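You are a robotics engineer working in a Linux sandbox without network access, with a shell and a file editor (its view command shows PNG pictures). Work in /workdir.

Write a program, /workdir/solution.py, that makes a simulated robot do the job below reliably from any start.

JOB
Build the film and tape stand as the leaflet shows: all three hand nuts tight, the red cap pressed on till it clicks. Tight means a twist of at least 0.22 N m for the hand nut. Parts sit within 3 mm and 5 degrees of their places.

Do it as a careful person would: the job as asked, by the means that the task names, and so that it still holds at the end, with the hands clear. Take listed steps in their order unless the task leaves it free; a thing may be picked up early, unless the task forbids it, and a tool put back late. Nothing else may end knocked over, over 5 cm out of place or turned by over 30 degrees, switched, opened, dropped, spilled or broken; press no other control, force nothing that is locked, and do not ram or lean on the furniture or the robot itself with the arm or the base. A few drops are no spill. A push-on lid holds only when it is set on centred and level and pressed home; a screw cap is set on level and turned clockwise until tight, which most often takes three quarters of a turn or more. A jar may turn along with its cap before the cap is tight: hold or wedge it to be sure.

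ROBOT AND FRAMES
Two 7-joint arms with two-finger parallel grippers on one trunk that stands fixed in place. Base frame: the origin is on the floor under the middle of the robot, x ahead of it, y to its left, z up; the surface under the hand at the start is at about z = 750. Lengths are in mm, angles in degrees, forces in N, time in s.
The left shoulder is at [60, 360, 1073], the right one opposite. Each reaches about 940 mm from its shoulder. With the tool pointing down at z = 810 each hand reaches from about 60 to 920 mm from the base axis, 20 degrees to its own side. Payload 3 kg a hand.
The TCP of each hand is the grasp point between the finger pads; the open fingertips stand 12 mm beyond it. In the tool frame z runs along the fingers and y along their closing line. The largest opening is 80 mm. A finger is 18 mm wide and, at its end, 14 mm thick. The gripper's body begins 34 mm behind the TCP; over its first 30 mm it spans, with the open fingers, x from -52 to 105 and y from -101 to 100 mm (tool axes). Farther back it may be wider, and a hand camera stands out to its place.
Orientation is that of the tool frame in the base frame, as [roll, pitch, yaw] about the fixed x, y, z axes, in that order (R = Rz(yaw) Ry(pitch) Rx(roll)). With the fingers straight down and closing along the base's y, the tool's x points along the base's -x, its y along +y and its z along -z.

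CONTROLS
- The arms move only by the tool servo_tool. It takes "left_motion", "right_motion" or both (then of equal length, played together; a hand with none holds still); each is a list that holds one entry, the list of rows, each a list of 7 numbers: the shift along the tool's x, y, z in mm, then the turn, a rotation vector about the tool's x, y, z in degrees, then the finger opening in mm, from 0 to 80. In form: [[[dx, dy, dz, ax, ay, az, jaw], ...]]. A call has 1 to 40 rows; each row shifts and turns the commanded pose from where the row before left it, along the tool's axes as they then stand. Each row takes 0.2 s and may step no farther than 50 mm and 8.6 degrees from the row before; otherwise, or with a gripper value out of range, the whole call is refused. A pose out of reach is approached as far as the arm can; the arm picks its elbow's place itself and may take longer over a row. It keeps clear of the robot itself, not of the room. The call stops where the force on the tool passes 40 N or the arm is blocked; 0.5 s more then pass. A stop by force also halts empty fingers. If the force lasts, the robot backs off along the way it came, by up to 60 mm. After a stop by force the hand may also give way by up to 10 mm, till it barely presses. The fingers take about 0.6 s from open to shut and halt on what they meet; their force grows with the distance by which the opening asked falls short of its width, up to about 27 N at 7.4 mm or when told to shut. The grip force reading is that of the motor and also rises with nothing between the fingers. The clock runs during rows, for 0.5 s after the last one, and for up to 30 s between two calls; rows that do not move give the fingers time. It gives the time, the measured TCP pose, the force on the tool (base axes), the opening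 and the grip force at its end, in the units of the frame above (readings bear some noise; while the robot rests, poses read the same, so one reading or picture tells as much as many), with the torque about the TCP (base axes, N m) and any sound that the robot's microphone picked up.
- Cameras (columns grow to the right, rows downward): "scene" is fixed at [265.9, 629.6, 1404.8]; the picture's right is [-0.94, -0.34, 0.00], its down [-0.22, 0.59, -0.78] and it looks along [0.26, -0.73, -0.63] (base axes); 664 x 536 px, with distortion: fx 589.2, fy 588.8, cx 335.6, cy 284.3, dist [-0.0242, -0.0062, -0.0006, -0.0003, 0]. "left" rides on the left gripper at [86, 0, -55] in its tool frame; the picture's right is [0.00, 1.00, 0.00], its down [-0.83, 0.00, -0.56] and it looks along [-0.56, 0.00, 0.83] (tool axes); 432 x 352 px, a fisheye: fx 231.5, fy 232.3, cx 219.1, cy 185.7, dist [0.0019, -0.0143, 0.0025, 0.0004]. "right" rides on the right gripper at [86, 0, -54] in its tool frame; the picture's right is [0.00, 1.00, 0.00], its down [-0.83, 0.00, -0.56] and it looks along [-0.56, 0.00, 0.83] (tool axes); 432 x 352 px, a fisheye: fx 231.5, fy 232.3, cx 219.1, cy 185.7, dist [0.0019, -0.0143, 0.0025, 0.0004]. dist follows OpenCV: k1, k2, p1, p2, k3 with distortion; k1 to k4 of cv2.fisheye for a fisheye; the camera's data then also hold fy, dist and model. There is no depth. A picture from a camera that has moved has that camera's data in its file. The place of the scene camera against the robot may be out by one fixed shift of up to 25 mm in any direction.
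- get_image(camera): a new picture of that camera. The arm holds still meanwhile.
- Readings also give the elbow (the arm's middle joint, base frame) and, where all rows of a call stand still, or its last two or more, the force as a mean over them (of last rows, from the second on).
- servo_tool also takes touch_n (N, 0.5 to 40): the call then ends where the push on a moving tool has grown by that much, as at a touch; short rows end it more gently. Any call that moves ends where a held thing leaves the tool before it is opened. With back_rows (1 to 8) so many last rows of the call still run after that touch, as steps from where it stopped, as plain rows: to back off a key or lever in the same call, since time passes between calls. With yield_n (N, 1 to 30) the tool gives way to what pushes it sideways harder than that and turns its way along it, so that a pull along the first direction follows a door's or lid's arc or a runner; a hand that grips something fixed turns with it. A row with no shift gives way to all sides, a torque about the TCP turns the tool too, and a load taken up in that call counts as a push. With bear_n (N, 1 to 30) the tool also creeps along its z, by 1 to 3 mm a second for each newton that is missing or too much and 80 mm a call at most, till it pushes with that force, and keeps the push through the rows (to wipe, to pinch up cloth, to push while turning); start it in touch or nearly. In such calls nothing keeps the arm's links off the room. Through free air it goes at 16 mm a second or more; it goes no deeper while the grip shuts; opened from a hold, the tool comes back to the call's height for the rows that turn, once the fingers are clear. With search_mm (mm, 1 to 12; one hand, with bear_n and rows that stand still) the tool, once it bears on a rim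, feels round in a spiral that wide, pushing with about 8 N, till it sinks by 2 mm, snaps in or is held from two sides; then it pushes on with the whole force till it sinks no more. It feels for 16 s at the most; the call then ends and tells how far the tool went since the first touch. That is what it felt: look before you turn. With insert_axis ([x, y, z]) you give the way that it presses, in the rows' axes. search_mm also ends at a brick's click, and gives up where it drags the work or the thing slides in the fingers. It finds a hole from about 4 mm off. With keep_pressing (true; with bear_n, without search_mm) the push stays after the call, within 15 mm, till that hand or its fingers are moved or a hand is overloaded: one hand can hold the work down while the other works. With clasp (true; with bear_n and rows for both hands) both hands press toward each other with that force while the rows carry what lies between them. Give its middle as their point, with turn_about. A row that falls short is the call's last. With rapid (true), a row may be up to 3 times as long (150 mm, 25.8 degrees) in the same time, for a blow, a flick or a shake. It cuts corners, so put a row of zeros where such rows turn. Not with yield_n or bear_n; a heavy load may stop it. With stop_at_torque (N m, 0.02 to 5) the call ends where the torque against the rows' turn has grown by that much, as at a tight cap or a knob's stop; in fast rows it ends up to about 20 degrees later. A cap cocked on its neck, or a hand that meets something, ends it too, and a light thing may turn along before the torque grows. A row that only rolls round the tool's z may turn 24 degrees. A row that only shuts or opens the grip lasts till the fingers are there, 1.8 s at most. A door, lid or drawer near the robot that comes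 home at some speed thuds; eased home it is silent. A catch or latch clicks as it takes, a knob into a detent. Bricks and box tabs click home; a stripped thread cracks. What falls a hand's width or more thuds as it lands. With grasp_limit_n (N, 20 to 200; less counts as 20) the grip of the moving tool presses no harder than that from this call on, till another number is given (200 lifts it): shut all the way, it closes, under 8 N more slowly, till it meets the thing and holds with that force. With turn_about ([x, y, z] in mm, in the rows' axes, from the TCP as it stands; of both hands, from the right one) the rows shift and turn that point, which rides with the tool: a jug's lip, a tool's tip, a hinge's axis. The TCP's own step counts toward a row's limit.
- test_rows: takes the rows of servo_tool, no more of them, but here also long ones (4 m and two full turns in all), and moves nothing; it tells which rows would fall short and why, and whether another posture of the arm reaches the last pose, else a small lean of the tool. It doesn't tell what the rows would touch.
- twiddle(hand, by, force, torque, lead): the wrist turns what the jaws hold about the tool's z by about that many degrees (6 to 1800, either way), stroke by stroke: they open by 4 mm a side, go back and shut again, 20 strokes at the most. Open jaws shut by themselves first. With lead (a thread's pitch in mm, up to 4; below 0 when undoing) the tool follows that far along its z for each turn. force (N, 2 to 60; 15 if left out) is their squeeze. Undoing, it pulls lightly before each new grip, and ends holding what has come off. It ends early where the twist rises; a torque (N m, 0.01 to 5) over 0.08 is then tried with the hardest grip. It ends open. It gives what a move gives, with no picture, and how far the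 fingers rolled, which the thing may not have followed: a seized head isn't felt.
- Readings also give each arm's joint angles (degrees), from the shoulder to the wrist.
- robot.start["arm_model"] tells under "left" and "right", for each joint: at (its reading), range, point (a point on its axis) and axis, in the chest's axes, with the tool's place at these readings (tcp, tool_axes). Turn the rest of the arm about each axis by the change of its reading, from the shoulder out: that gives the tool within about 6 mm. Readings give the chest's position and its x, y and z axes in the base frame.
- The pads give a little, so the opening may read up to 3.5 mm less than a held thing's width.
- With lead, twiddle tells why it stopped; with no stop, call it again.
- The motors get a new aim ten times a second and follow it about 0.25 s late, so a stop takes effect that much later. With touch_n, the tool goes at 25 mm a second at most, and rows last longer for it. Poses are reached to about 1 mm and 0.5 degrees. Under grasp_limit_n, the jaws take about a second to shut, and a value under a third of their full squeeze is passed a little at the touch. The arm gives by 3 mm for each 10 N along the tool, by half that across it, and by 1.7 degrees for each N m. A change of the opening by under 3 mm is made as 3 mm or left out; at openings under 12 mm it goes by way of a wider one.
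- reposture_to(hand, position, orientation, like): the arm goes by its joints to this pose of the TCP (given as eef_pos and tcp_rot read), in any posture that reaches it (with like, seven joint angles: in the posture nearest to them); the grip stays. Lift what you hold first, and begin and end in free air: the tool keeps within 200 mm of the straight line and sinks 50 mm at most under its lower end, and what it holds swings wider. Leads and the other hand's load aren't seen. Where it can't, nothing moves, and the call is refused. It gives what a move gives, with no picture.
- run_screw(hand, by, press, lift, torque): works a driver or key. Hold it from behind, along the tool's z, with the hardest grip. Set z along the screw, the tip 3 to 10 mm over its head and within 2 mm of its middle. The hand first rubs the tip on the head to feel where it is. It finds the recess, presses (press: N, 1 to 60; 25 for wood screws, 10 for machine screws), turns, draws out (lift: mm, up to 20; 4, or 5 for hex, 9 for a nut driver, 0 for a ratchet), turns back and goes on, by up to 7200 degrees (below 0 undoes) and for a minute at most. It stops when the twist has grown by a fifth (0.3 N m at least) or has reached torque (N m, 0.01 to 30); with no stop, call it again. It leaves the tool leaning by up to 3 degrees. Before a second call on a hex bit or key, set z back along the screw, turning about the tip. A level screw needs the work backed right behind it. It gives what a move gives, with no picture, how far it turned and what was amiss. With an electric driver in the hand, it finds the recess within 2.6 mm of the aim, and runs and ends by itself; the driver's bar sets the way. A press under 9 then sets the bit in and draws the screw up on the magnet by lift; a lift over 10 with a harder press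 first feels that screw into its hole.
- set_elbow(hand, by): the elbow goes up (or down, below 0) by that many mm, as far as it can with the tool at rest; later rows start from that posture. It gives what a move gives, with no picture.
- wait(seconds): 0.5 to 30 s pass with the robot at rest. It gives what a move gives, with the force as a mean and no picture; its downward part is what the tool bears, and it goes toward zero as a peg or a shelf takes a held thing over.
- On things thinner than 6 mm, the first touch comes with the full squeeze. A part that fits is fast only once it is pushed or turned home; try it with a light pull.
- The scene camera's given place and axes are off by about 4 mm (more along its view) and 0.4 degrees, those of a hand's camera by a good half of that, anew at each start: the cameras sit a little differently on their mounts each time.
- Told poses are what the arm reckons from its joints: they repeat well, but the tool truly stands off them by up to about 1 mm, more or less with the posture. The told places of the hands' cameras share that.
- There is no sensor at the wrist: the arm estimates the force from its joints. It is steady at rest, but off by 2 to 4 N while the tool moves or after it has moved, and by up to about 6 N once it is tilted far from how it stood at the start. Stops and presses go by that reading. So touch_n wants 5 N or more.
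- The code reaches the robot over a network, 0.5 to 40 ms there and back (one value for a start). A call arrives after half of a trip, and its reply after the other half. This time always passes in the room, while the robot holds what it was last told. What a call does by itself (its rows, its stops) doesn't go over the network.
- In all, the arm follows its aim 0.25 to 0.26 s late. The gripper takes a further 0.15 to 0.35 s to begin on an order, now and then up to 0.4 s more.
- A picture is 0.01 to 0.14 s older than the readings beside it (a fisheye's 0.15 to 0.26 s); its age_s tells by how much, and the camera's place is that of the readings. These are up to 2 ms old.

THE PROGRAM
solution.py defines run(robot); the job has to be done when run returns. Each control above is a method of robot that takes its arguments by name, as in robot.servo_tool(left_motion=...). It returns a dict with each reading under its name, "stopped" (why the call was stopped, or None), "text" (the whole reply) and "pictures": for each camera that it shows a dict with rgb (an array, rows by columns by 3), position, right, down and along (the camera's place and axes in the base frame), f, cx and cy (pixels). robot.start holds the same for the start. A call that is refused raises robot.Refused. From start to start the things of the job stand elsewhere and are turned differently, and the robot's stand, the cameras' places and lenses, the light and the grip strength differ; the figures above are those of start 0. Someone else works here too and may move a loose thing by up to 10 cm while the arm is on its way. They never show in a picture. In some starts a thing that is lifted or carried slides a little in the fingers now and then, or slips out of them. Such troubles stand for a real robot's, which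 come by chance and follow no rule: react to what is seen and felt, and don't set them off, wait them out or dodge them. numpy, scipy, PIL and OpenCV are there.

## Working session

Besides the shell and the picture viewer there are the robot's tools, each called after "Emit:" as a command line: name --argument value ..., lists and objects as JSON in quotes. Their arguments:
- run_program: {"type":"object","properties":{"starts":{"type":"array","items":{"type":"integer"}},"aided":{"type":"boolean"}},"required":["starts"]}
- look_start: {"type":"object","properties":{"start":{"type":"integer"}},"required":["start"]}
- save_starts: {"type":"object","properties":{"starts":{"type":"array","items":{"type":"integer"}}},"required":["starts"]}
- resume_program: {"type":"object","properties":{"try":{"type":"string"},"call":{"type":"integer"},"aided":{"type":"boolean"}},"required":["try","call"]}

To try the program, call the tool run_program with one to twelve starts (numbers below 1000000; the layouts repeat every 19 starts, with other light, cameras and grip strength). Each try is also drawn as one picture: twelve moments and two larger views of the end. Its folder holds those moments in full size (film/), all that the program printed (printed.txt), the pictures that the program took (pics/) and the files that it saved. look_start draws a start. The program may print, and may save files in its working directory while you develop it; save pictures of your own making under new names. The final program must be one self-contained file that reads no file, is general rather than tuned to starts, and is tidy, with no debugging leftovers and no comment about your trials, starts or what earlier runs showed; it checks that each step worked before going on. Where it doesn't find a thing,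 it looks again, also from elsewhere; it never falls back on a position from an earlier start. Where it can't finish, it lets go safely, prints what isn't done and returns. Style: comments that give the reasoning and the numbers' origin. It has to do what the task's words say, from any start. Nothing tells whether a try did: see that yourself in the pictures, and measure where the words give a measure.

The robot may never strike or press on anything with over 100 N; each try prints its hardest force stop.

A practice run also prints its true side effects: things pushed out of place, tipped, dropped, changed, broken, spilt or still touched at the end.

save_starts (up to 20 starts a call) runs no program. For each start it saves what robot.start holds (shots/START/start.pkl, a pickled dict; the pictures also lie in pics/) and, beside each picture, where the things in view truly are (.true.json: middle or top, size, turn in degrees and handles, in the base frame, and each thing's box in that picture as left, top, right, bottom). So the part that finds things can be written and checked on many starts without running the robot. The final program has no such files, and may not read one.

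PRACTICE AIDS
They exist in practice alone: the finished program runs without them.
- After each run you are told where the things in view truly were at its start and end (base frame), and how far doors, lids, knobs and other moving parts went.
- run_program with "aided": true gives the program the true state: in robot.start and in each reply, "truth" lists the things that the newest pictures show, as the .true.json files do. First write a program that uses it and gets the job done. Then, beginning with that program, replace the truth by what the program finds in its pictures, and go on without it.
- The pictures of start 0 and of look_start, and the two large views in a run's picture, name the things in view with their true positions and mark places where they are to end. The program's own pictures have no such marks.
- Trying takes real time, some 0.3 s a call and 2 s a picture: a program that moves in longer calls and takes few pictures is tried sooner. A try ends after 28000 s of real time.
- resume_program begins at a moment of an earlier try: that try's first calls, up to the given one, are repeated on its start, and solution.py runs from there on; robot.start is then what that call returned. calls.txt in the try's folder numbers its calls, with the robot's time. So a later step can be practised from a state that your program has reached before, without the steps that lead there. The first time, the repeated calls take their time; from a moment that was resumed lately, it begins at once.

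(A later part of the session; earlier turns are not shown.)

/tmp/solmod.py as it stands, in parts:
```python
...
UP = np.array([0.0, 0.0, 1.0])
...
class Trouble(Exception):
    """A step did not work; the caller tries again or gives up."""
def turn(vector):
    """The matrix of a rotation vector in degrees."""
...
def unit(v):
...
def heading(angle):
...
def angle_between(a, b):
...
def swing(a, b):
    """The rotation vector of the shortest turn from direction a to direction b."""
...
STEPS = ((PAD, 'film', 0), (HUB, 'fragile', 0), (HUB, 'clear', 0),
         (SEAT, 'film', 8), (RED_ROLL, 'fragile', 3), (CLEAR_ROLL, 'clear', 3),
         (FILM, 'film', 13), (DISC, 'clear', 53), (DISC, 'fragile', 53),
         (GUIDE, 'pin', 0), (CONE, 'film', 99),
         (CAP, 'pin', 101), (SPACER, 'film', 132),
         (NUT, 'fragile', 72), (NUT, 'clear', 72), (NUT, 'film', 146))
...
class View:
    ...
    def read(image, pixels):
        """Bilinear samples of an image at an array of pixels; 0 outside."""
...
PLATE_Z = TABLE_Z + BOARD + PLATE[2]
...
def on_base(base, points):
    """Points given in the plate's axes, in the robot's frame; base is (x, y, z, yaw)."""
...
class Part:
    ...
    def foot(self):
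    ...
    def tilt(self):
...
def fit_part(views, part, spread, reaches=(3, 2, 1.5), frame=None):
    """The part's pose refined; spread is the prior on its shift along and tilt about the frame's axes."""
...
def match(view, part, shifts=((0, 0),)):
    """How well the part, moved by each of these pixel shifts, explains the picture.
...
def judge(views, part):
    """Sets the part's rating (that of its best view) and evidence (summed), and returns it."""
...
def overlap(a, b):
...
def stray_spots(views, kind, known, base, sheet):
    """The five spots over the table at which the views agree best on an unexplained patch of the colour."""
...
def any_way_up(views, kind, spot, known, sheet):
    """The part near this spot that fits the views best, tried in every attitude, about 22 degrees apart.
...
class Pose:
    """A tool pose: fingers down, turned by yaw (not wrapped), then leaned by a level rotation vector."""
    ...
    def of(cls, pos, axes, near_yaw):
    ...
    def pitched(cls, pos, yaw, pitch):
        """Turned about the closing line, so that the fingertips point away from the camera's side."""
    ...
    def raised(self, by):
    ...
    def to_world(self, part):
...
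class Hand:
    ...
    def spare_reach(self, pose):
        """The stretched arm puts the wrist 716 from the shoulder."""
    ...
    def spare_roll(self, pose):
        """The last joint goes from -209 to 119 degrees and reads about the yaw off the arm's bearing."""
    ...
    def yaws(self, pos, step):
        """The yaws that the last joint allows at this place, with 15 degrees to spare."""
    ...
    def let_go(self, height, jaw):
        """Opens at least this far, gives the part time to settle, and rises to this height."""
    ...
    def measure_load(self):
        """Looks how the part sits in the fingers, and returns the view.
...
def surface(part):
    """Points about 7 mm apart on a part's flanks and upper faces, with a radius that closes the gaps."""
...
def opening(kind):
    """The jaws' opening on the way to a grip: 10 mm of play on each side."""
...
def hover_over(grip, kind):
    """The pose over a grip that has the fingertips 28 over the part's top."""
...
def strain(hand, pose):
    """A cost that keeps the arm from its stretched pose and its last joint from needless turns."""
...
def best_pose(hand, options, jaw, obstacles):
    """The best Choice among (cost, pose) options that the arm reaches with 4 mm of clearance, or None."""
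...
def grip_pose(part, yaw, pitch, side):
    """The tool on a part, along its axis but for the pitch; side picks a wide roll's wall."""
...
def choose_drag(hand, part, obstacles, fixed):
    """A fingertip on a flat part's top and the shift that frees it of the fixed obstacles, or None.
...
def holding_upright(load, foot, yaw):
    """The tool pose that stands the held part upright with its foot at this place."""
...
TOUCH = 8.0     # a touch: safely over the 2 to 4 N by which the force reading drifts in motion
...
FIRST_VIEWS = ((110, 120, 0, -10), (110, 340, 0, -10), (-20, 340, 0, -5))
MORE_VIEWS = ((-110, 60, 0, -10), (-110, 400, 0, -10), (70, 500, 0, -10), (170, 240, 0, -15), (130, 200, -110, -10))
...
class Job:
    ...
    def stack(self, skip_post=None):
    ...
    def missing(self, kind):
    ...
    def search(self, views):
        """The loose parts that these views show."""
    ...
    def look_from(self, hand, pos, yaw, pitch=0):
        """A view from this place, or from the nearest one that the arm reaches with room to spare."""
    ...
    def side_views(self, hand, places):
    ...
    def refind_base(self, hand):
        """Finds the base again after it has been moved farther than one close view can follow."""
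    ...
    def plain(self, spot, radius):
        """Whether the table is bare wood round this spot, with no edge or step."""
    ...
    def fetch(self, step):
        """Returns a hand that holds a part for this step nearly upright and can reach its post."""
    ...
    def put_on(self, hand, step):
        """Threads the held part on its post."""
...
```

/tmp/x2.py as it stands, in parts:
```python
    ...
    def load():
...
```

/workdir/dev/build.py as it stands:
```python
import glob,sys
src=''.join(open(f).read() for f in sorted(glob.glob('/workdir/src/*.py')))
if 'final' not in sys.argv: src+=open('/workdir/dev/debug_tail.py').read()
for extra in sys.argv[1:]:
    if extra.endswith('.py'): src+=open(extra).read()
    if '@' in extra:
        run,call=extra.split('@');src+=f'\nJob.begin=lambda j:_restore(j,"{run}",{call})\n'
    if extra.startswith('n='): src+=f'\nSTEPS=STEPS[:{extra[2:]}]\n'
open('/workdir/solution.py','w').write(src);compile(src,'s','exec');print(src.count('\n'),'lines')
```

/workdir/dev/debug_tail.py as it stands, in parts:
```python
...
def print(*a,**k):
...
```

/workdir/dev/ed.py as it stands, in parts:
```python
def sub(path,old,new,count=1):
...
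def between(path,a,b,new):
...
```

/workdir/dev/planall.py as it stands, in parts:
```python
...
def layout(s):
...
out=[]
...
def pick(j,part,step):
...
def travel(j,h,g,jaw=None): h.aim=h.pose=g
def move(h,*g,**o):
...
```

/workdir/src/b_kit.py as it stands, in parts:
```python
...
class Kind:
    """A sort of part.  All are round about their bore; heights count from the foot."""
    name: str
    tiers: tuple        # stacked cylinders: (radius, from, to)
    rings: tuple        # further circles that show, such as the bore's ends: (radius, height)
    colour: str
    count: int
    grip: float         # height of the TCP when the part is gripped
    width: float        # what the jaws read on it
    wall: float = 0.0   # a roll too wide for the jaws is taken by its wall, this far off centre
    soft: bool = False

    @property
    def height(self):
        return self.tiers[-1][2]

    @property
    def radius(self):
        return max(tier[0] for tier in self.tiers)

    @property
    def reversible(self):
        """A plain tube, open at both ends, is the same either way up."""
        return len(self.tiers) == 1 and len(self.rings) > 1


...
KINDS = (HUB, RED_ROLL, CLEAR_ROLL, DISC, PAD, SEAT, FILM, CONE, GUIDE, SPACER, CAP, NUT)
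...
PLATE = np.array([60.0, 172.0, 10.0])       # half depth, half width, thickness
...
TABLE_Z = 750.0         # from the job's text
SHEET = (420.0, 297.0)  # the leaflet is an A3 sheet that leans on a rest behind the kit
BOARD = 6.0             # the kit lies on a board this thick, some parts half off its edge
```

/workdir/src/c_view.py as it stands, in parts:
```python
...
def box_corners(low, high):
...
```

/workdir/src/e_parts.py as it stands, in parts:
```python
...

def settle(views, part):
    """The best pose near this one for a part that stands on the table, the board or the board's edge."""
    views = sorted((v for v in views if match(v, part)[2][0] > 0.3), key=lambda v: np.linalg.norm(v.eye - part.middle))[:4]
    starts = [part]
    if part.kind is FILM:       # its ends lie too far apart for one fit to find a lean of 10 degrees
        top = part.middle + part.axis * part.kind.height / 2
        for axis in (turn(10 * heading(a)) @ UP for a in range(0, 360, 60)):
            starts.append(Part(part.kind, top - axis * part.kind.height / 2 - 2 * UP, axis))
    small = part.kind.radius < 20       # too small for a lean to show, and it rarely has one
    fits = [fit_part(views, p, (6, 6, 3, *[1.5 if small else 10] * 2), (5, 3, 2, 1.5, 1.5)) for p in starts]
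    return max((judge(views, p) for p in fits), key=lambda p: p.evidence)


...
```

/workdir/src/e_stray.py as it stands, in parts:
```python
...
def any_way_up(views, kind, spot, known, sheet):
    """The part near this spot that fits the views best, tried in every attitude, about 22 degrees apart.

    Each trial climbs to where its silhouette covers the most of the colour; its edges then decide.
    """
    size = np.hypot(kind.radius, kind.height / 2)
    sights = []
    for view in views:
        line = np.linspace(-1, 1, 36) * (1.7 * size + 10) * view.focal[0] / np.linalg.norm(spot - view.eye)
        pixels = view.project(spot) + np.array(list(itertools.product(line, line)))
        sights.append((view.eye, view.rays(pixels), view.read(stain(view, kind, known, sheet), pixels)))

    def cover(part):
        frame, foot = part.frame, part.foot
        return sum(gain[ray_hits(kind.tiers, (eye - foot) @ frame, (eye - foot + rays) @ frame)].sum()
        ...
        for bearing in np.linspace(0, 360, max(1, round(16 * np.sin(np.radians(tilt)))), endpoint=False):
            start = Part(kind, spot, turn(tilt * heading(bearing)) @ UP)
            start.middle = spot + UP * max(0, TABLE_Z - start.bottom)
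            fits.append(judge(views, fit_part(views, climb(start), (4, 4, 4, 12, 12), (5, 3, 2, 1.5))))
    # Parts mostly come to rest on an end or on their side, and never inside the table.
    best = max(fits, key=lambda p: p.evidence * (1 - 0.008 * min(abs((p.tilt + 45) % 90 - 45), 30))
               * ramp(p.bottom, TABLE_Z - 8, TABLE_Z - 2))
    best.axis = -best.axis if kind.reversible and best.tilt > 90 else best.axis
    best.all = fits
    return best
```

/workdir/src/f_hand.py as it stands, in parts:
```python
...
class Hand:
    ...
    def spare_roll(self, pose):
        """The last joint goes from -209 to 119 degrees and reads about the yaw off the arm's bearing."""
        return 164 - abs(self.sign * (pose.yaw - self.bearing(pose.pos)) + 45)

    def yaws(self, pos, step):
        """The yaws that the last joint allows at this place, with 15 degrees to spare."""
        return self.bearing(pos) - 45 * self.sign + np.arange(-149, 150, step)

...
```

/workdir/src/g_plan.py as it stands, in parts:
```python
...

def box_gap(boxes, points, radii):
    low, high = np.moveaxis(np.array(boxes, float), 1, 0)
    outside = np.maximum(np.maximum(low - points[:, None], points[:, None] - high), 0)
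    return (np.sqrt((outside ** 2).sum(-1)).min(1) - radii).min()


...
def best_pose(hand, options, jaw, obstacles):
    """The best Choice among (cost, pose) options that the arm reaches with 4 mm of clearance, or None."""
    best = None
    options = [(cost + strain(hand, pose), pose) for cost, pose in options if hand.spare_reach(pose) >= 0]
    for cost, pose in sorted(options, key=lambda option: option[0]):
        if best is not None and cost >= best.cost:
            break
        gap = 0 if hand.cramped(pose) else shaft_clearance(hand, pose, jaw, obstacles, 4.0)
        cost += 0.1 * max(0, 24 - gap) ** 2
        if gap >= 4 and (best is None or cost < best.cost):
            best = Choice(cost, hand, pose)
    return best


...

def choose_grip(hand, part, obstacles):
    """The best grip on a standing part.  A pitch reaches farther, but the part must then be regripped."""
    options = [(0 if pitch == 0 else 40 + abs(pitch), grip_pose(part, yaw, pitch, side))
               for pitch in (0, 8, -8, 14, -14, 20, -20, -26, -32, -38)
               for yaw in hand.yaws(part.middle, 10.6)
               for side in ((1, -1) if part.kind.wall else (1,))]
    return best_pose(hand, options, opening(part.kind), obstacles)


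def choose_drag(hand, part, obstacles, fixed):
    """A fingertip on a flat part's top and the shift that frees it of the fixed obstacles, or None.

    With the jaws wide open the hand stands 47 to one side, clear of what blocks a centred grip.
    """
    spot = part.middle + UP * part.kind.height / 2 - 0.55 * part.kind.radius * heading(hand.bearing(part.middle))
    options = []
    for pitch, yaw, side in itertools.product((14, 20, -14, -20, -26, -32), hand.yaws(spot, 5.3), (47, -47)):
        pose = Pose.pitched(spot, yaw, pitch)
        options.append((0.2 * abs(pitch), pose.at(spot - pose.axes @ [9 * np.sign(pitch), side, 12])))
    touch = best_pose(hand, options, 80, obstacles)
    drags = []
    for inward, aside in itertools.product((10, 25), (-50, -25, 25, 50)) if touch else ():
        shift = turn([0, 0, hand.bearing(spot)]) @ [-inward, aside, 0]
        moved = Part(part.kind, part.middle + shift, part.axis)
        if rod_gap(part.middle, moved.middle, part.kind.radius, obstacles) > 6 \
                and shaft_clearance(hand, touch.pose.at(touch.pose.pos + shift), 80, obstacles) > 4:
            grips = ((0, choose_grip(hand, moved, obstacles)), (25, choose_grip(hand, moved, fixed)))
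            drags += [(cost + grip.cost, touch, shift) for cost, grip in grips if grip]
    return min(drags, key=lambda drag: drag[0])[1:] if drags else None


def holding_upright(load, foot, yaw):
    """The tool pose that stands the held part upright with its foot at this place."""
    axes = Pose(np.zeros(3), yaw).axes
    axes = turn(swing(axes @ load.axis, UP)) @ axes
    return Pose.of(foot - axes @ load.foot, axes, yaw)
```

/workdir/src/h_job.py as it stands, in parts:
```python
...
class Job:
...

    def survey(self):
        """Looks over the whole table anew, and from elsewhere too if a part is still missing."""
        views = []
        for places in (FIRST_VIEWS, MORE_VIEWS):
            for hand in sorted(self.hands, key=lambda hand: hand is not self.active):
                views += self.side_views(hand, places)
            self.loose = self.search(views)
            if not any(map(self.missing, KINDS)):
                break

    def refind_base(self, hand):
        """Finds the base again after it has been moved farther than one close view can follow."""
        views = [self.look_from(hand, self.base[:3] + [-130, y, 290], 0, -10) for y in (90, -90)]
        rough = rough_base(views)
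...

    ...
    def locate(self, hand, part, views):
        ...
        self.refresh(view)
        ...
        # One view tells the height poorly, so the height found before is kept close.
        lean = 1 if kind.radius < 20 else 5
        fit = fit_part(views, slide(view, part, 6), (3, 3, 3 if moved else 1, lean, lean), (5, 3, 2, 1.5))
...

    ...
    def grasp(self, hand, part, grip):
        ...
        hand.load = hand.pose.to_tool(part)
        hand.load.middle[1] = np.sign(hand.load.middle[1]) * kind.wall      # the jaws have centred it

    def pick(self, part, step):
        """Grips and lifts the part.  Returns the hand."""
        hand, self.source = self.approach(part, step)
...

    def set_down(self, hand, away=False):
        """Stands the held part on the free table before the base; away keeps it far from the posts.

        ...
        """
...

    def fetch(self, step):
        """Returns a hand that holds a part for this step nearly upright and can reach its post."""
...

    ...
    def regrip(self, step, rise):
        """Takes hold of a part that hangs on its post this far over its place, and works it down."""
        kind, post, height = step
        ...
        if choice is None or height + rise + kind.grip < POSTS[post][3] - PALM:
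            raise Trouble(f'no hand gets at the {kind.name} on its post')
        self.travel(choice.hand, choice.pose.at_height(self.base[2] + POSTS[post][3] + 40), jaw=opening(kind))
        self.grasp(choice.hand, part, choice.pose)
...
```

```bash
cd /workdir && cat /tmp/x4.py /tmp/x6.py /tmp/cv.py /tmp/fv.py; cat dev/plan.py dev/rv.py
```

```text
def build(self):
    self.begin()
    rng=np.random.default_rng(int(abs(self.hands[0].robot.start['left_eef_pos'][0]*10)))
    sets=[(HUB,HUB,SEAT),(FILM,NUT),(GUIDE,SPACER),(CAP,CAP,RED_ROLL),(DISC,CONE),(PAD,CONE,CLEAR_ROLL)]
    kinds=list(dict.fromkeys(s[rng.integers(len(s))] for s in sets))
    spots=[(-150,-200),(-150,-60),(-150,80),(-150,220),(-45,60),(0,-60),(20,60),(10,125),(-50,-150)]
    rng.shuffle(spots)
    for kind,spot in zip(kinds,spots):
        try:
            part=min((p for p in self.loose if p.kind is kind),key=lambda p:np.linalg.norm(p.middle-self.base[:3]))
            h=self.pick(part,None);obs=self.obstacles()
            for k in range(200):
                yaw=h.bearing(self.base[:3])+rng.uniform(-60,60);lean=rng.uniform(0,70 if spot[0]<-100 else 25)*heading(rng.uniform(0,360))
                p=Pose(on_base(self.base,[*spot,0]),yaw,lean);p=p.at(p.pos+(p.pos-p.to_world(h.load).middle)*[1,1,0])
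                p=p.raised(TABLE_Z+rng.uniform(40,90)+k-p.to_world(h.load).bottom)
                if clearance(h,p,80,obs,h.load)>12 and h.spare_reach(p)>10: break
            self.travel(h,p);print('! drop',kind.name,spot,round(h.held.bottom),round(h.held.tilt));h.let_go(p.pos[2]+60,opening(kind))
        except Trouble as t: print(t);self.active.let_go(1000,80)
    _save(self);n=len(_LOG)
    for h in sorted(self.hands,key=lambda h:h is not self.active): self.side_views(h,FIRST_VIEWS+MORE_VIEWS)
    T={}
    for d in _LOG[n:]:
        for t in d['truth'] or ():
            if t['name'] in [k.name for k in kinds]: T[(t['name'],*t['centre'])]=t
    print('!',[(k,t.get('tilt')) for k,t in T.items() if t.get('tilt') or abs(k[1]-self.base[0]+100)<130 and abs(k[2]-self.base[1])<230])
    _pk.dump(dict(n=n,kinds=[k.name for k in kinds],T=list(T.values()),state=_S[0],loose=[(p.kind.name,p.middle,p.axis) for p in self.loose],base=self.base,sheet=self.sheet),open('drops.pkl','wb'))
Job.build=build
def build(self):
    import glob,re
    run=RUN;call=max(int(re.findall(r'state(\d+)',f)[0]) for f in glob.glob(f'/workdir/runs/{run}/state*.pkl'))
    _restore(self,run,call)
    D=_pk.load(open(f'/workdir/runs/{run}/drops.pkl','rb'));K={k.name:k for k in KINDS}
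    T=[t for t in D['T'] if not any(p.kind.name==t['name'] and np.linalg.norm(p.middle-t['centre'])<10 for p in self.loose)]
    T+=EXTRA
    for t in T: self.loose.append(Part(K[t['name']],np.array(t['centre'],float)))
    out=[];rng=np.random.default_rng(0)
    for t in T:
        kind=K[t['name']]
        if kind.radius>30: continue
        spot=np.array(t['centre'],float)+rng.uniform(-4,4,3);n=len(_LOG)
        hand=min(self.hands,key=lambda h:np.linalg.norm(h.shoulder-spot)+100*(h is not self.active))
        self.look_from(hand,spot*[1,1,0]+(TABLE_Z+130)*UP,hand.bearing(spot))
        for yaw in hand.bearing(spot)+hand.sign*np.array([80,0,-80,-170]):
            self.look_from(hand,spot+(np.hypot(kind.radius,kind.height/2)+35)*UP,yaw)
        tr=[u for d in _LOG[n:] for u in d['truth'] or () if u['name']==t['name'] and np.linalg.norm(np.array(u['centre'])-t['centre'])<25]
        out.append((t['name'],spot,n,tr[0] if tr else t));print('!',t['name'],spot,tr[0].get('tilt') if tr else None,[round(d['pos'][2]) for d in _LOG[n:]])
    _pk.dump(dict(out=out,run=run,call=call),open('close.pkl','wb'))
Job.build=build
from fd import *
ims=[]
for run in sys.argv[1:]:
    L=log(run);D=pickle.load(open(f'/workdir/runs/{run}/close.pkl','rb'));j=job(D['run'],D['call'])
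    for name,spot,n,t in D['out']:
        k=K[name];vs=[V(d) for d in L[n:n+5]]
        p=any_way_up(vs,k,spot,j.loose,j.sheet)
        by={}
        for q in p.all:
            b=int(round(q.tilt/22.5)*22.5);by[b]=max(by.get(b,-99),round(q.evidence))
        print(name,t["centre"],t.get("tilt"),p.axis*57,max([q.evidence for q in p.all if q.axis@p.axis<-0.9],default=0).__round__(),f'{p.middle} t{p.tilt:.0f} r{p.rating:.2f} e{p.evidence:.0f}',sorted(by.items()))
        if k in(CAP,NUT,SPACER): ims+=[crop(v,p,(),h=28,k=5,gain=1.5) for v in vs]
#sheet(ims,cols=5,k=1,flip=False)
from fd import *
import time
for run in sys.argv[1:]:
    L=log(run);call=max(int(re.findall(r'state(\d+)',f)[0]) for f in glob.glob(f'/workdir/runs/{run}/state*.pkl'));j=job(run,call);before=j.loose
    if run.startswith('034'):
        D=pickle.load(open(f'/workdir/runs/{run}/drops.pkl','rb'));vs=[V(d) for d in L[D['n']:]];T=[(t['name'],t['centre'],t.get('tilt')) for t in D['T']]
    else: vs=[V(d) for d in L[-16:]];T=TRUTH[run]
    now=[Part(K[n],m,a) for n,m,a in pickle.load(open(f'/tmp/loose_{run}.pkl','rb'))]
    j.loose=[p for p in now if any(q.kind is p.kind and np.linalg.norm(q.middle-p.middle)<8 for q in before)]
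    for k in KINDS:
        if j.missing(k):
            known=j.loose+j.stack();sp=stray_spots(vs,k,known,j.base,j.sheet)
            tr=[t for t in T if t[0]==k.name and not any(np.linalg.norm(p.middle-t[1])<10 for p in j.loose)]
            out=[];t0=time.time()
            for s in sp[:2]:
                near=sorted([v for v in vs if v.shows(v.project(s)[None])[0]],key=lambda v:np.linalg.norm(v.eye-s))[:4]
                p=any_way_up(near,k,s,known,j.sheet);o=[q for q in p.all if min(angle_between(q.axis,p.axis),angle_between(q.axis,-p.axis) if k.reversible else 180)>30]
                out.append(f'{p.middle.round()} t{p.tilt:.0f} r{p.rating:.2f} e{p.evidence:.0f}/{max([q.evidence for q in o],default=0):.0f}')
            print(run[-2:],k.name,[t[1:] for t in tr],f'{time.time()-t0:.0f}s',' | '.join(out),flush=True)
from rv import *
from solmod import *
np.set_printoptions(precision=1,suppress=True,linewidth=200)
class R:
    start={s+k:v for s,g in(('left',1),('right',-1)) for k,v in (('_eef_pos',[400,430*g,1070]),('_tcp_rot',[180,0,180]),('_joint angles',[0]*7),('_gripper_width',80))}
def job(run,call=39):
    j=Job(R);d=pickle.load(open(f'/workdir/runs/{run}/state{call}.pkl','rb'))
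    j.base=d['h'][1][2];j.active=j.hands[d['act']];j.sheet=d['sheet'];j.done=list(STEPS[:d['n']]);j.loose=[Part(K[n],m,a) for n,m,a in d['loose']]
    j.overview=[View(*v) for v in pickle.load(open(f'/workdir/runs/{run}/overview.pkl','rb'))]
    return j
import sys,pickle,cv2,numpy as np
sys.path.insert(0,'/workdir/dev')
from lib import *
from sheet import sheet
S=load();K={k.name:k for k in S.KINDS}
def log(run): return pickle.load(open(f'/workdir/runs/{run}/views.pkl','rb'))
def V(d): return S.View(d['pic'],d['pos'],d['R'],d['jaw'],d['mount'],d['wood'])
def held(d,load=None):
    n,m,a=load or d['load'];return S.Part(K[n],d['pos']+d['R']@m,d['R']@a)
def px(v,p): return v.project(p.middle+S.part_outline(v,p.kind,p.middle,p.frame)[0]@p.frame.T)
def crop(v,p,parts=(),h=55,k=4,gain=1):
    im=draw(v,[u for q in parts for u in px(v,q)],k=k,box=(v.project(p.middle),h))
    return (255*(im/255.)**(1/gain)).astype(np.uint8)
```

```bash
cd /workdir && for r in 031_start62 031_start65 031_start66 037_start70 037_start72 037_start84; do echo == $r; grep -B7 "left the tool; the commanded pose is now the measured one.\{0,6\}$" runs/$r/log.txt | grep -E "grip v|jaw|load v|left the tool" | grep -v "did not get\|STOP" | cut -c1-150; done; grep -H "slipped out" runs/03[17]*/log.txt
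```

```text
== 031_start62
    r t=368 c206 jaw [ 483.6 -217.8  861.4] y-11 F[ 0.7 -1.1  0.2] w37.8 g0.1  
  grip v62 right film cone m=[ 623.  -359.3  771.6] ax=[-0.  0.] r=1.18 tcp=[ 623.  -359.3  787.1] yaw=-9 lean=[ 0. -0.] spare=235
    r t=380 c214 jaw [ 622.7 -360.   787.4] y-9 F[1.1 0.  3.2] w21.2 g24.2  
    r t=381 c215 move [ 622.9 -360.2  837.9] y-9 F[ 0.  -1.1 -1. ] w0.0 g18.7 ng left the tool; the commanded pose is now the measured one 
== 031_start65
  grip v58 right black film roll m=[ 410.8 -198.5  799.7] ax=[-0. -0.] r=0.00 tcp=[ 410.8 -198.5  851. ] yaw=-5 lean=[ 0. -0.] spare=417
    r t=367 c204 jaw [ 411.4 -198.5  850.4] y-5 F[-1.7  0.6 -0.2] w55.4 g36.8  
  load v59 foot=[  0.5  -0.3 100.5] ax=[0.1 0.2] r=1.00
    r t=370 c207 move [ 423.7 -196.7 1040.5] y-5 F[-1.1  2.8 -1. ] w0.0 g27.5 ng left the tool; the commanded pose is now the measured one thud
== 031_start66
  grip v23 left tape hub m=[489.1 328.7 782.5] ax=[0. 0.] r=1.11 tcp=[489.1 328.7 810. ] yaw=3 lean=[ 0. -0.] spare=369
    l t=125 c70 jaw [488.6 328.9 809.9] y4 F[-2.6 -0.1 -2.2] w21.1 g43.8  
  load v24 foot=[-0.6 -0.4 53.6] ax=[0.1 0.3] r=1.01
    l t=130 c73 move [521.7 -87.5 918.3] y27 F[ 0.4 -1.5 -1.1] w0.0 g32.7 ng left the tool; the commanded pose is now the measured one 
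== 037_start70
  grip v39 left red tape roll m=[651.8 194.  780.2] ax=[ 0. -0.] r=1.16 tcp=[637.6 152.4 806.7] yaw=-19 lean=[0. 0.] spare=187
    l t=225 c122 jaw [638.  152.1 806.7] y-19 F[0.  2.2 2.5] w12.0 g43.9  
  load v40 foot=[ 0.1 44.3 50.4] ax=[-0.2 -0.1] r=0.99
    l t=232 c125 move [397.6  60.2 850.6] y-52 F[-0.2  2.6  1.5] w0.0 g34.3 ng left the tool; the commanded pose is now the measured one 
  grip v54 left clear tape roll m=[719.5 278.3 780.3] ax=[ 0. -0.] r=1.06 tcp=[742.4 315.8 806.8] yaw=-31 lean=[0. 0.] spare=117
    l t=313 c169 jaw [741.5 315.7 806.7] y-32 F[-0.9  2.8  2.2] w11.4 g44.0  
  load v55 foot=[ -0.8 -43.5  51.1] ax=[ 0.1 -0. ] r=0.84
    l t=317 c172 move [744.5 208.5 850.7] y-32 F[1.1 0.  0.4] w0.0 g34.0 ng left the tool; the commanded pose is now the measured one 
  grip v153 right film cone m=[360.  -90.3 766.3] ax=[ 0. -0.] r=1.17 tcp=[360.  -90.3 781.8] yaw=108 lean=[ 0. -0.] spare=389
    r t=934 c467 jaw [360.4 -89.7 781.7] y108 F[-0.9  2.7  0.4] w19.8 g44.1  
    r t=936 c468 move [360.1 -89.5 831.5] y108 F[ 0.2  0.3 -1.5] w0.0 g33.9 ng left the tool; the commanded pose is now the measured one 
== 037_start72
  grip v49 right black film roll m=[ 736.1 -500.5  805.7] ax=[-0.  0.] r=1.21 tcp=[ 736.1 -500.5  857. ] yaw=1 lean=[-0. -0.] spare=113
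    r t=314 c165 jaw [ 736.4 -499.7  856.6] y1 F[-0.5  0.3 -0.3] w55.7 g21.0  
  load v50 foot=[  0.6  -0.8 101. ] ax=[-0.1  0.1] r=1.06
    r t=321 c168 move [ 660.6 -217.   993.3] y-3 F[ 0.4  1.3 -2.8] w0.0 g16.8 ng left the tool; the commanded pose is now the measured one 
== 037_start84
  grip v35 left tape hub m=[526.7 324.5 779.1] ax=[-5.1  0.5] r=1.00 tcp=[524.2 324.7 806.4] yaw=3 lean=[-0.5 -5.1] spare=350
    l t=210 c116 jaw [523.3 325.4 805.2] y3 F[ 0.4 -0.6 -1.7] w20.5 g43.9  
  load v36 foot=[-0.8 -0.6 52.2] ax=[0.2 0.1] r=0.93
    l t=214 c119 move [594.5 285.9 874.1] y5 F[-0.3 -1.4 -0.4] w0.0 g34.0 ng left the tool; the commanded pose is now the measured one 
  grip v78 right black film roll m=[ 411.8 -198.3  800.1] ax=[-0. -0.] r=1.12 tcp=[ 411.8 -198.3  851.3] yaw=-5 lean=[ 0. -0.] spare=416
    r t=484 c253 jaw [ 412.  -198.2  851.3] y-5 F[0.4 1.5 0.8] w55.4 g44.5  
  load v79 foot=[  0.4   0.5 101.1] ax=[-0.2  0.5] r=0.91
    r t=488 c256 move [ 523.3 -185.2  901.5] y-3 F[0.1 0.7 0.4] w22.0 g0.0 ng left the tool; the commanded pose is now the measured one 
runs/031_start62/log.txt:the film cone has slipped out of the fingers
runs/037_start70/log.txt:the film cone has slipped out of the fingers
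```

```bash
cd /workdir && python3 - <<'E'
import pickle,glob
for r in sorted(glob.glob('runs/034*')):
    try: D=pickle.load(open(r+'/drops.pkl','rb'))
    except Exception as e: print(r,e);continue
    print(r,D['state'],D['base'].round(),D['kinds'])
    import numpy as np
    for t in D['T']:
        if not any(n==t['name'] and np.linalg.norm(m-t['centre'])<10 for n,m,a in D['loose']): print('    ',t['name'],t['centre'],t.get('tilt'))
E
cat dev/fd.py
```

```text
runs/034_start12 137 [571. -90. 766.  -0.] ['tape hub', 'black film roll', 'brass spacer', 'pin cap', 'cover disc', 'clear tape roll']
     tape hub [462.0, 38.0, 780.0] 4
     clear tape roll [528.0, -30.0, 790.0] 0
     cover disc [561.0, -129.0, 791.0] 22
     black film roll [679.0, 89.0, 783.0] 90
     pin cap [500.0, 91.0, 764.0] 0
runs/034_start13 137 [574. -89. 766.   0.] ['tape hub', 'black film roll', 'brass spacer', 'pin cap', 'film cone', 'brake pad']
     tape hub [600.0, -30.0, 792.0] 0
     brake pad [617.0, 43.0, 770.0] 180
     black film roll [352.0, 403.0, 778.0] 90
     film cone [585.0, -163.0, 782.0] 0
     brass spacer [567.0, -228.0, 773.0] 180
     pin cap [484.0, -157.0, 759.0] 87
runs/034_start14 136 [523. -39. 766.  -0.] ['tape hub', 'hand nut', 'film guide', 'pin cap', 'cover disc', 'clear tape roll']
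     tape hub [471.0, -190.0, 792.0] 0
     clear tape roll [533.0, 90.0, 790.0] 0
     cover disc [508.0, -77.0, 791.0] 22
     film guide [333.0, -296.0, 760.0] 90
     pin cap [529.0, -17.0, 775.0] 87
     hand nut [549.0, 11.0, 774.0] 0
runs/034_start15 129 [574. -91. 766.  -0.] ['film seat', 'hand nut', 'brass spacer', 'pin cap', 'film cone']
     film seat [683.0, -395.0, 766.0] 0
     film cone [473.0, -436.0, 766.0] 0
     brass spacer [541.0, -180.0, 773.0] 0
     pin cap [320.0, 218.0, 759.0] 87
     hand nut [567.0, -228.0, 774.0] 180
runs/034_start16 134 [572. -39. 766.   0.] ['tape hub', 'hand nut', 'brass spacer', 'pin cap', 'cover disc', 'film cone']
runs/034_start17 [Errno 2] No such file or directory: 'runs/034_start17/drops.pkl'
runs/034_start5 139 [ 523. -139.  766.   -0.] ['tape hub', 'hand nut', 'brass spacer', 'pin cap', 'film cone', 'brake pad']
     tape hub [587.0, 6.0, 782.0] 136
     brake pad [473.0, -291.0, 770.0] 0
     film cone [236.0, -467.0, 766.0] 0
     brass spacer [375.0, -22.0, 759.0] 90
     pin cap [359.0, -182.0, 759.0] 90
     hand nut [532.0, -157.0, 774.0] 180
from plan import *
import glob,re
def dataset(run):
    """job, views, truth list"""
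    L=log(run);call=max(int(re.findall(r'state(\d+)',f)[0]) for f in glob.glob(f'/workdir/runs/{run}/state*.pkl'))
    if run.startswith('034'):
        D=pickle.load(open(f'/workdir/runs/{run}/drops.pkl','rb'));j=job(run,call);vs=[V(d) for d in L[D['n']:]]
        T=[(t['name'],t['centre'],t.get('tilt')) for t in D['T']]
    else:
        j=job(run,call);vs=[V(d) for d in L[-16:]];T=TRUTH[run]
    j.loose=j.search(vs)
    return j,vs,T
TRUTH={'037_start72':[('black film roll',[731,-155,784],90)],'037_start84':[('black film roll',[401,-139,778],90)],'031_start61':[],'031_start65':[],'031_start66':[]}
RUNS=['034_start5','034_start12','034_start13','034_start14','034_start15','034_start16','031_start61','031_start65','031_start66','037_start72','037_start84']
if __name__=='__main__':
    for run in sys.argv[1:] or RUNS:
        j,vs,T=dataset(run)
        miss=[k.name for k in KINDS if j.missing(k)]
        print(run,len(vs),j.base[:2],miss)
        for t in T:
            if t[0] in miss and not any(p.kind.name==t[0] and np.linalg.norm(p.middle-t[1])<8 for p in j.loose): print('    ',t)
        for p in j.loose:
            c=[t for t in T if t[0]==p.kind.name]
            if c and not any(np.linalg.norm(p.middle-t[1])<6 and (t[2] or 0)<30 for t in c): print('    FALSE',p.kind.name,p.middle,f'{p.rating:.2f}',min(c,key=lambda t:np.linalg.norm(p.middle-t[1])))
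        pickle.dump([(p.kind.name,p.middle,p.axis) for p in j.loose],open(f'/tmp/loose_{run}.pkl','wb'))
```

```bash
cd /workdir && cat dev/ed.py dev/planall.py && cp -r src /tmp/src_before_recovery && cat > /tmp/e1.py <<'E'
from ed import *
sub('b_kit','''    @property
    def reversible(self):''','''    @property
    def size(self):
        """The radius of the ball that holds it."""
        return np.hypot(self.radius, self.height / 2)

    @property
    def small(self):
        """Too small for a lean to show in a picture, and it rarely has one."""
        return self.radius < 20

    @property
    def reversible(self):''')
sub('e_parts','''    small = part.kind.radius < 20       # too small for a lean to show, and it rarely has one
    fits = [fit_part(views, p, (6, 6, 3, *[1.5 if small else 10] * 2), (5, 3, 2, 1.5, 1.5)) for p in starts]''','''    fits = [fit_part(views, p, (6, 6, 3, *[1.5 if part.kind.small else 10] * 2), (5, 3, 2, 1.5, 1.5)) for p in starts]''')
sub('e_parts','''    views = sorted((v for v in views if match(v, part)[2][0] > 0.3), key=lambda v: np.linalg.norm(v.eye - part.middle))[:4]
    starts = [part]''','''    views, starts = nearest_views(views, part), [part]''')
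sub('e_parts','''def settle(views, part):''','''def nearest_views(views, part):
    return sorted((v for v in views if match(v, part)[2][0] > 0.3), key=lambda v: np.linalg.norm(v.eye - part.middle))[:4]


def settle(views, part):''')
sub('e_stray','''    size = np.hypot(kind.radius, kind.height / 2)
    sights = []''','''    size, sights = kind.size, []''')
sub('e_stray','''    best.all = fits
    return best''','''    if kind.small and not 20 < best.tilt < 160:
        level = Part(kind, best.middle, UP * np.sign(best.axis[2]))
        best = judge(views, fit_part(views, level, (3, 3, 3, 0.01, 0.01)))
    return best''')
sub('f_hand','''        """The last joint goes from -209 to 119 degrees and reads about the yaw off the arm's bearing."""
        return 164 - abs(self.sign * (pose.yaw - self.bearing(pose.pos)) + 45)''','''        """The last joint goes from -209 to 119 degrees and reads about the yaw off the arm's bearing.

        A sideways lean shifts that reading by up to about as much.
        """
        bearing = self.bearing(pose.pos)
        return 164 - abs(self.sign * (pose.yaw - bearing) + 45) - abs(pose.lean @ heading(bearing))''')
sub('g_plan','''    options = [(cost + strain(hand, pose), pose) for cost, pose in options if hand.spare_reach(pose) >= 0]''','''    options = [(cost + strain(hand, pose), pose) for cost, pose in options
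               if min(hand.spare_reach(pose), hand.spare_roll(pose)) >= 0]''')
between('g_plan','def choose_grip(','def choose_drag(','''def fallen_grips(hand, part):
    """Grips near the top of a fallen part: along its axis, or across it with the closing line level.

    The nearer the fingers come to the part's axis, the less the hand has to lean to stand it up.
    """
    kind, sides = part.kind, (1, -1) if part.kind.wall else (1,)
    poses = [grip_pose(part, yaw, 0, side) for yaw in hand.yaws(part.middle, 21) for side in sides] * (part.tilt < 50)
    bearing = np.degrees(np.arctan2(part.axis[1], part.axis[0]))
    for end, half_turns, pitch, back, side in itertools.product(
            (1, -1) if kind.reversible else (1,), range(-2, 3), range(-44, 45, 4), (2, 6, 10), sides):
        top = part.middle + end * (kind.grip - back - kind.height / 2) * part.axis
        poses.append(Pose.pitched(top + side * kind.wall * heading(bearing + 90), bearing + 180 * half_turns, pitch))
    options = []
    for pose in poses:
        tips = box_corners((-9, -opening(kind) / 2 - 14, 12), (9, opening(kind) / 2 + 14, 12)) @ pose.axes[2]
        lift = max(0, part.bottom + 1.5 - pose.pos[2] - tips.min())
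        end = np.sign((pose.pos - part.middle) @ part.axis) if kind.reversible else 1
        if lift < 9:        # any higher, and the pads would miss the part's axis
            options.append((angle_between(end * part.axis, -pose.axes[:, 2]) + lift, pose.raised(lift)))
    return options


def choose_grip(hand, part, obstacles):
    """The best grip on a part.  A pitch reaches farther, but the part must then be regripped."""
    obstacles = above(obstacles, part)
    if part.tilt > FALLEN:      # its own flanges may be in the way too, but need no margin
        obstacles = np.vstack([obstacles, surface(part) - [0, 0, 0, 4]])
        return best_pose(hand, fallen_grips(hand, part), opening(part.kind), obstacles)
    options = [(0 if pitch == 0 else 40 + abs(pitch), grip_pose(part, yaw, pitch, side))
               for pitch in (0, 8, -8, 14, -14, 20, -20, -26, -32, -38)
               for yaw in hand.yaws(part.middle, 10.6)
               for side in ((1, -1) if part.kind.wall else (1,))]
    return best_pose(hand, options, opening(part.kind), obstacles)


''')
sub('g_plan','''def box_gap(boxes''','''def above(obstacles, part):
    """The obstacles without what this part rests on."""
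    return obstacles[obstacles[:, 2] > part.bottom + 2]


def box_gap(boxes''')
sub('g_plan','''    options = []
    for pitch, yaw, side in itertools.product((14, 20''','''    options, obstacles = [], above(obstacles, part)
    for pitch, yaw, side in itertools.product((14, 20''')
between('g_plan','def holding_upright(','    return Pose.of(foot - axes','''def holding_upright(load, foot, yaw, tilt=0):
    """The tool pose that stands the held part at this place: upright, or short of that by this tilt."""
    axes = Pose(np.zeros(3), yaw).axes
    lean = swing(axes @ load.axis, UP)
    axes = turn(lean - tilt * unit(lean)) @ axes
''')
sub('g_plan','''    return Pose.of(foot - axes @ load.foot, axes, yaw)''','''    pose = Pose.of(foot - axes @ load.foot, axes, yaw)
    return pose.raised(foot[2] - pose.to_world(load).bottom)''')
sub('b_kit','''BOARD = 6.0             # the kit lies on a board this thick, some parts half off its edge''','''BOARD = 6.0             # the kit lies on a board this thick, some parts half off its edge
FALLEN = 15.0           # those lean by up to 10 degrees; a part that leans more than this has fallen''')
between('h_job','    def survey(self):','    def refind_base(','''    def inspect(self, part):
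        """Looks closely at a part that may lie any way up, and corrects or drops its entry."""
        hand = min(self.hands, key=lambda hand: abs(np.linalg.norm(hand.shoulder - part.middle) - 550))
        bearing = hand.bearing(part.middle)
        views = [self.look_from(hand, part.middle + (part.kind.size + rise) * UP, bearing + yaw * hand.sign)
                 for rise, yaw in ((120, 0), (35, 80), (35, 0), (35, -80), (35, -170))]
        self.loose.remove(part)
        part = any_way_up(views, part.kind, part.middle, self.loose + self.stack(), self.sheet)
        if part.rating > 0.85:      # real parts rate 1 or more from this near, and other things under 0.8
            self.loose.append(part)

    def find_stray(self, kind, views):
        """Looks for a part that does not stand on the table, and inspects the likeliest finds."""
        known = self.loose + self.stack()
        finds = [any_way_up(nearest_views(views, Part(kind, spot)), kind, spot, known, self.sheet)
                 for spot in stray_spots(views, kind, known, self.base, self.sheet)]
        for part in sorted(finds, key=lambda p: -p.evidence):
            if part.rating > 0.7 and self.missing(kind) and not any(overlap(part, p) for p in self.loose):
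                self.loose.append(part)
                self.inspect(part)

    def survey(self):
        """Looks over the whole table anew, and from elsewhere too if a part is still missing."""
        stood, views = [p for p in self.loose if p.tilt < FALLEN], []
        for places in (FIRST_VIEWS, MORE_VIEWS):
            for hand in sorted(self.hands, key=lambda hand: hand is not self.active):
                views += self.side_views(hand, places)
            self.loose = self.search(views)
            for part in list(self.loose):   # from afar, a fallen nut or cap looks like one that stands
                if part.kind.radius < 30 and not any(p.kind is part.kind and overlap(p, part) for p in stood):
                    self.inspect(part)
            for kind in filter(self.missing, KINDS):
                self.find_stray(kind, views)
            if not any(map(self.missing, KINDS)):
                break

''')
sub('h_job','lean = 1 if kind.radius < 20 else 5','lean = 1 if kind.small else 5')
sub('h_job','''        hand.load.middle[1] = np.sign(hand.load.middle[1]) * kind.wall      # the jaws have centred it
''','''        hand.load.middle[1] = np.sign(hand.load.middle[1]) * kind.wall      # the jaws have centred it
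        if kind.reversible and hand.load.axis @ hand.load.middle > 0:       # the gripped end counts as its top
            hand.load.axis = -hand.load.axis
''')
between('h_job','    def set_down(self','    def fetch(','''    def choose_rest(self, hand, away):
        """The pose that stands the held part on the free table before the base; away keeps it far from the posts.

        The hand cannot always lean far enough for a fallen part.  Let go within 0.7 of its tipping
        angle, it settles by itself; else it is laid on its side.  With no room, it goes back.
        """
        kind, obstacles = hand.load.kind, self.obstacles()
        tilts = [0]
        if angle_between(hand.load.axis, -UP) > 20:
            tilts = [*np.arange(0, 0.7 * np.degrees(np.arctan2(kind.tiers[0][0], kind.height / 2)), 6), 90, 102, 114]
        options = []
        for gap, y in itertools.product((45, 85, 125), range(-280, 281, 40)):
            spot = on_base(self.base, [-PLATE[0] - gap - kind.radius, y, TABLE_Z - PLATE_Z])
            room = (np.linalg.norm(obstacles[:, :2] - spot[:2], axis=1)).min() - kind.radius
            if room > 35 and self.plain(spot, kind.radius + 8):
                cost = (-0.2 * gap - 0.1 * y * hand.sign if away else 0.03 * abs(y)) + 0.3 * max(0, 90 - room)
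                options += [(cost + 3 * tilt, holding_upright(hand.load, spot, yaw, tilt))
                            for yaw in hand.yaws(spot, 21) for tilt in tilts]
        choice = best_pose(hand, options, opening(kind), obstacles)
        return choice.pose if choice else self.source

    def set_down(self, hand, away=False):
        """Puts the held part on the table, planning anew if it turns in the fingers on the way."""
        for _ in range(3):
            planned, rest = hand.load, self.choose_rest(hand, away)
            self.travel(hand, rest.raised(25))
            hand.measure_load()
            if angle_between(planned.axis, hand.load.axis) < 3:
                break
        rest = rest.raised(rest.to_world(planned).bottom - rest.to_world(hand.load).bottom)
        hand.move(rest.raised(9), step=10)
        hand.move(rest.raised(-3), step=1.5, touch_n=TOUCH - 2)
        part = hand.held
        self.loose.append(part)
        hand.let_go(hover_over(hand.aim, part.kind).pos[2], opening(part.kind))
        if part.tilt > 4:
            self.inspect(part)

''')
sub('h_job','''        """Takes hold of a part that hangs on its post this far over its place, and works it down."""''','''        """Works down a part that hangs on its post this far over its place.

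        Where the post is in the palm's way, the part is taken off with a pitched grip and put on anew.
        """''')
sub('h_job','''            raise Trouble(f'no hand gets at the {kind.name} on its post')
''','''            self.loose = [p for p in self.loose if not overlap(p, part)] + [part]
            hand = self.pick(part, None)
            self.set_down(hand)
            return self.put_on(self.fetch(step), step)
''')
E
dev/py /tmp/e1.py && python3 dev/build.py
```

```text
def sub(path,old,new,count=1):
    p='/workdir/src/'+path;s=open(p).read()
    assert s.count(old)>=1,(path,old[:60])
    assert count!=1 or s.count(old)==1,(path,'ambiguous',old[:60])
    open(p,'w').write(s.replace(old,new))
def between(path,a,b,new):
    p='/workdir/src/'+path;s=open(p).read()
    i=s.index(a);j=s.index(b,i+1) if b else len(s)
    open(p,'w').write(s[:i]+new+s[j:])
from plan import *
import json,time,glob
def layout(s):
    T={}
    for f in glob.glob(f'/workdir/shots/{s}/pics/*.true.json'):
        j=json.load(open(f));j=j if isinstance(j,list) else j.get('things',j)
        for t in j: T[(t['name'],*t['centre'])]=t
    J=Job(R);g=[t for t in T.values() if t['name']=='film guide'][0]['centre'];b=np.array([g[0]-190,g[1]+300,766,0.])
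    J.base=b;J.sheet=np.array([b[0]+233,b[1],0,28.]);J.loose=[Part(K[t['name']],np.array(t['centre'],float)) for t in T.values()];return J
out=[]
def note(c,kind,tag=''):
    if c.cost>14 or tag: out.append(f"{tag}{kind.name.split()[-1]}:{c.hand.side[0]}({c.cost:.0f},y{c.pose.yaw:.0f},p{np.linalg.norm(c.pose.lean):.0f},s{c.hand.spare_reach(c.pose):.0f})")
def pick(j,part,step):
    for _ in range(5):
        c=j.choose_hand(part,step)
        if c: break
        j.make_way(part)
    note(c,part.kind,'' if step else 'CLEAR ');h=c.hand;j.active=h;h.aim=h.pose=j.source=c.pose;h.load=c.pose.to_tool(part);j.loose.remove(part);return h
def travel(j,h,g,jaw=None): h.aim=h.pose=g
def move(h,*g,**o):
    if g: h.aim=h.pose=g[-1]
def drag(j,p,t,s): out.append(f'DRAG {s.round()} cost{t.cost:.0f} y{t.pose.yaw:.0f} p{np.linalg.norm(t.pose.lean):.0f}');p.middle=p.middle+s
Job.drag=drag
Job.pick=pick;Job.travel=travel;Hand.move=move;Hand.measure_load=lambda h:None;Job.plain=lambda j,s,r:True
_sd=Job.set_down
def sd(j,h,away=False):
    _sd(j,h,away);p=j.loose[-1];p.middle=p.middle+3*UP;out.append(f'down{(p.middle-j.base[:3])[:2].round()}')
Job.set_down=sd
if __name__=='__main__':
  for s in map(int,sys.argv[1:]) if sys.argv[1:] else range(19):
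    J=layout(s);out.clear();t0=time.time()
    try:
        for step in STEPS:
            h=J.fetch(step);c=J.choose_place(h,h.load,step)
            if c.cost>14: note(c,step[0],'place ')
            h.aim=c.pose;h.load=None;J.done.append(step)
    except Trouble as t: out.append('FAIL '+str(t))
    print(s,f'{time.time()-t0:.0f}s',' '.join(out))Traceback (most recent call last):
  File "/tmp/e1.py", line 2, in <module>
    sub('b_kit','''    @property
    ~~~^^^^^^^^^^^^^^^^^^^^^^^^^
        def reversible(self):''','''    @property
        ^^^^^^^^^^^^^^^^^^^^^^^^^^^^^^^^^^^^^^^^^
    ...<9 lines>...
        @property
        ^^^^^^^^^
        def reversible(self):''')
        ^^^^^^^^^^^^^^^^^^^^^^^^^
  File "/workdir/dev/ed.py", line 2, in sub
    p='/workdir/src/'+path;s=open(p).read()
                             ~~~~^^^
FileNotFoundError: [Errno 2] No such file or directory: '/workdir/src/b_kit'
```

```bash
cd /workdir && sed -i "s#p='/workdir/src/'+path;#p='/workdir/src/'+path.removesuffix('.py')+'.py';#" dev/ed.py && dev/py /tmp/e1.py && python3 dev/build.py
(dev/py dev/planall.py 0 1 2 3 4 5 6 7 8 > /tmp/pa1.txt 2>&1 &) ; dev/py dev/planall.py 9 10 11 12 13 14 15 16 17 18 > /tmp/pa2.txt 2>&1; sleep 20; cat /tmp/pa1.txt /tmp/pa2.txt | cut -c1-330
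```

```text
1954 lines
Traceback (most recent call last):
  File "/workdir/dev/planall.py", line 1, in <module>
    from plan import *
  File "/workdir/dev/plan.py", line 1, in <module>
    from rv import *
  File "/workdir/dev/rv.py", line 5, in <module>
    S=load();K={k.name:k for k in S.KINDS}
                                  ^^^^^^^
AttributeError: module 'solmod' has no attribute 'KINDS'
```

```bash
cd /workdir && cat dev/lib.py | head -20; cat /tmp/pa1.txt | cut -c1-330; pgrep -af planall
```

```text
import glob,pickle,numpy as np,cv2,sys,types
def load(upto='z'):
    src=''.join(open(f).read() for f in sorted(glob.glob('/workdir/src/*.py')) if f.split('/')[-1][0]<=upto)
    open('/tmp/solmod.py','w').write(src)
    sys.path.insert(0,'/tmp'); import importlib,solmod; return importlib.reload(solmod)
STARTS=[19,21,22,24,26,27,32,37]
def data(s): return pickle.load(open(f'/workdir/runs/013_start{s}/data.pkl','rb'))
def draw(view,pts=(),k=3,box=None,color=(0,255,0)):
    im=cv2.resize(view.picture['rgb'][...,::-1],None,fx=k,fy=k,interpolation=cv2.INTER_CUBIC)
    for u in pts:
        cv2.circle(im,(int((u[0]+.5)*k*16-8),int((u[1]+.5)*k*16-8)),16,color,-1,cv2.LINE_AA,4)
    if box is not None:
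        c,h=box; im=cv2.getRectSubPix(im,(int(2*h*k),int(2*h*k)),(float((c[0]+.5)*k),float((c[1]+.5)*k)))
    return im
def prepared(S,s,cache={}):
    D=data(s);out={}
    for side in('left','right'):
        vs=[v for v in D['views'] if v['side']==side]
        for v in vs: v['V']=S.View(v['pic'],v['pos'],v['R'],v['jaw'],np.zeros(6),np.array([.15,.3,0]))
        cal=[v['V'] for v in vs if v['tag']=='cal']
```

```bash
cd /workdir && python3 - <<'E'
s=open('dev/lib.py').read()
s=s.replace("open('/tmp/solmod.py','w').write(src)","import os;t=f'/tmp/solmod{os.getpid()}';open(t,'w').write(src);os.replace(t,'/tmp/solmod.py')")
open('dev/lib.py','w').write(s)
E
cat > dev/planfall.py <<'E'
from planall import *
rng=np.random.default_rng(int(sys.argv[1]))
Job.inspect=lambda j,p:None
for name,tilt in [('black film roll',90)]*8+[('film guide',90)]*3+[('brass spacer',90),('pin cap',90),('pin cap',180),('tape hub',136),('tape hub',108),('tape hub',60),('cover disc',22),('hand nut',50),('hand nut',180),('film cone',100),('brake pad',20),('red tape roll',20)]:
    kind=K[name];J=layout(int(rng.integers(19)));n=[s[0] for s in STEPS].index(kind);J.done=list(STEPS[:n])
    for s in STEPS[:n+1]: J.loose.remove(next(p for p in J.loose if p.kind is s[0]))
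    obs=J.obstacles()
    while True:
        p=Part(kind,J.base[:3]+[rng.uniform(-220,220),rng.uniform(-450,450),0],turn(tilt*heading(rng.uniform(0,360)))@UP);p.middle=p.middle+UP*(753-p.bottom)
        s=surface(p)
        if min(np.linalg.norm(obs[:,:2]-q[:2],axis=1).min() for q in s[::5])>6: break
    J.loose.append(p);J.active=J.hands[0];t0=time.time();out.clear();txt=f'{name} t{tilt} {(p.middle-J.base[:3])[:2].round()} '
    try:
        h=J.pick(p,STEPS[n]);
        if kind.reversible and h.load.axis@h.load.middle>0: h.load.axis=-h.load.axis
        r=J.choose_rest(h,False)
        txt+=f'phi={angle_between(h.load.axis,-UP):.0f} foot={h.load.foot} -> tilt {r.to_world(h.load).tilt:.0f} at {r.pos} y{r.yaw:.0f} lean{r.lean[:2]}'
    except Trouble as t: txt+='FAIL '+str(t)
    print(txt,' '.join(out),f'{time.time()-t0:.0f}s',flush=True)
E
dev/py dev/planfall.py 1; cat /tmp/pa1.txt | cut -c1-330
```

```text
Traceback (most recent call last):
  File "/workdir/dev/planfall.py", line 14, in <module>
    h=J.pick(p,STEPS[n]);
  File "/workdir/dev/planall.py", line 15, in pick
    c=j.choose_hand(part,step)
  File "/tmp/solmod.py", line 1497, in choose_hand
    choice = choose_grip(hand, part, self.obstacles(skip_parts=(part, *skip_parts)))
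  File "/tmp/solmod.py", line 1227, in choose_grip
    return best_pose(hand, fallen_grips(hand, part), opening(part.kind), obstacles)
                           ~~~~~~~~~~~~^^^^^^^^^^^^
  File "/tmp/solmod.py", line 1206, in fallen_grips
    poses = [grip_pose(part, yaw, 0, side) for yaw in hand.yaws(part.middle, 21) for side in sides] * (part.tilt < 50)
            ~~~~~~~~~~~~~~~~~~~~~~~~~~~~~~~~~~~~~~~~~~~~~~~~~~~~~~~~~~~~~~~~~~~~~~~~~~~~~~~~~~~~~~~~^~~~~~~~~~~~~~~~~~
TypeError: can't multiply sequence by non-int of type 'numpy.bool'
```

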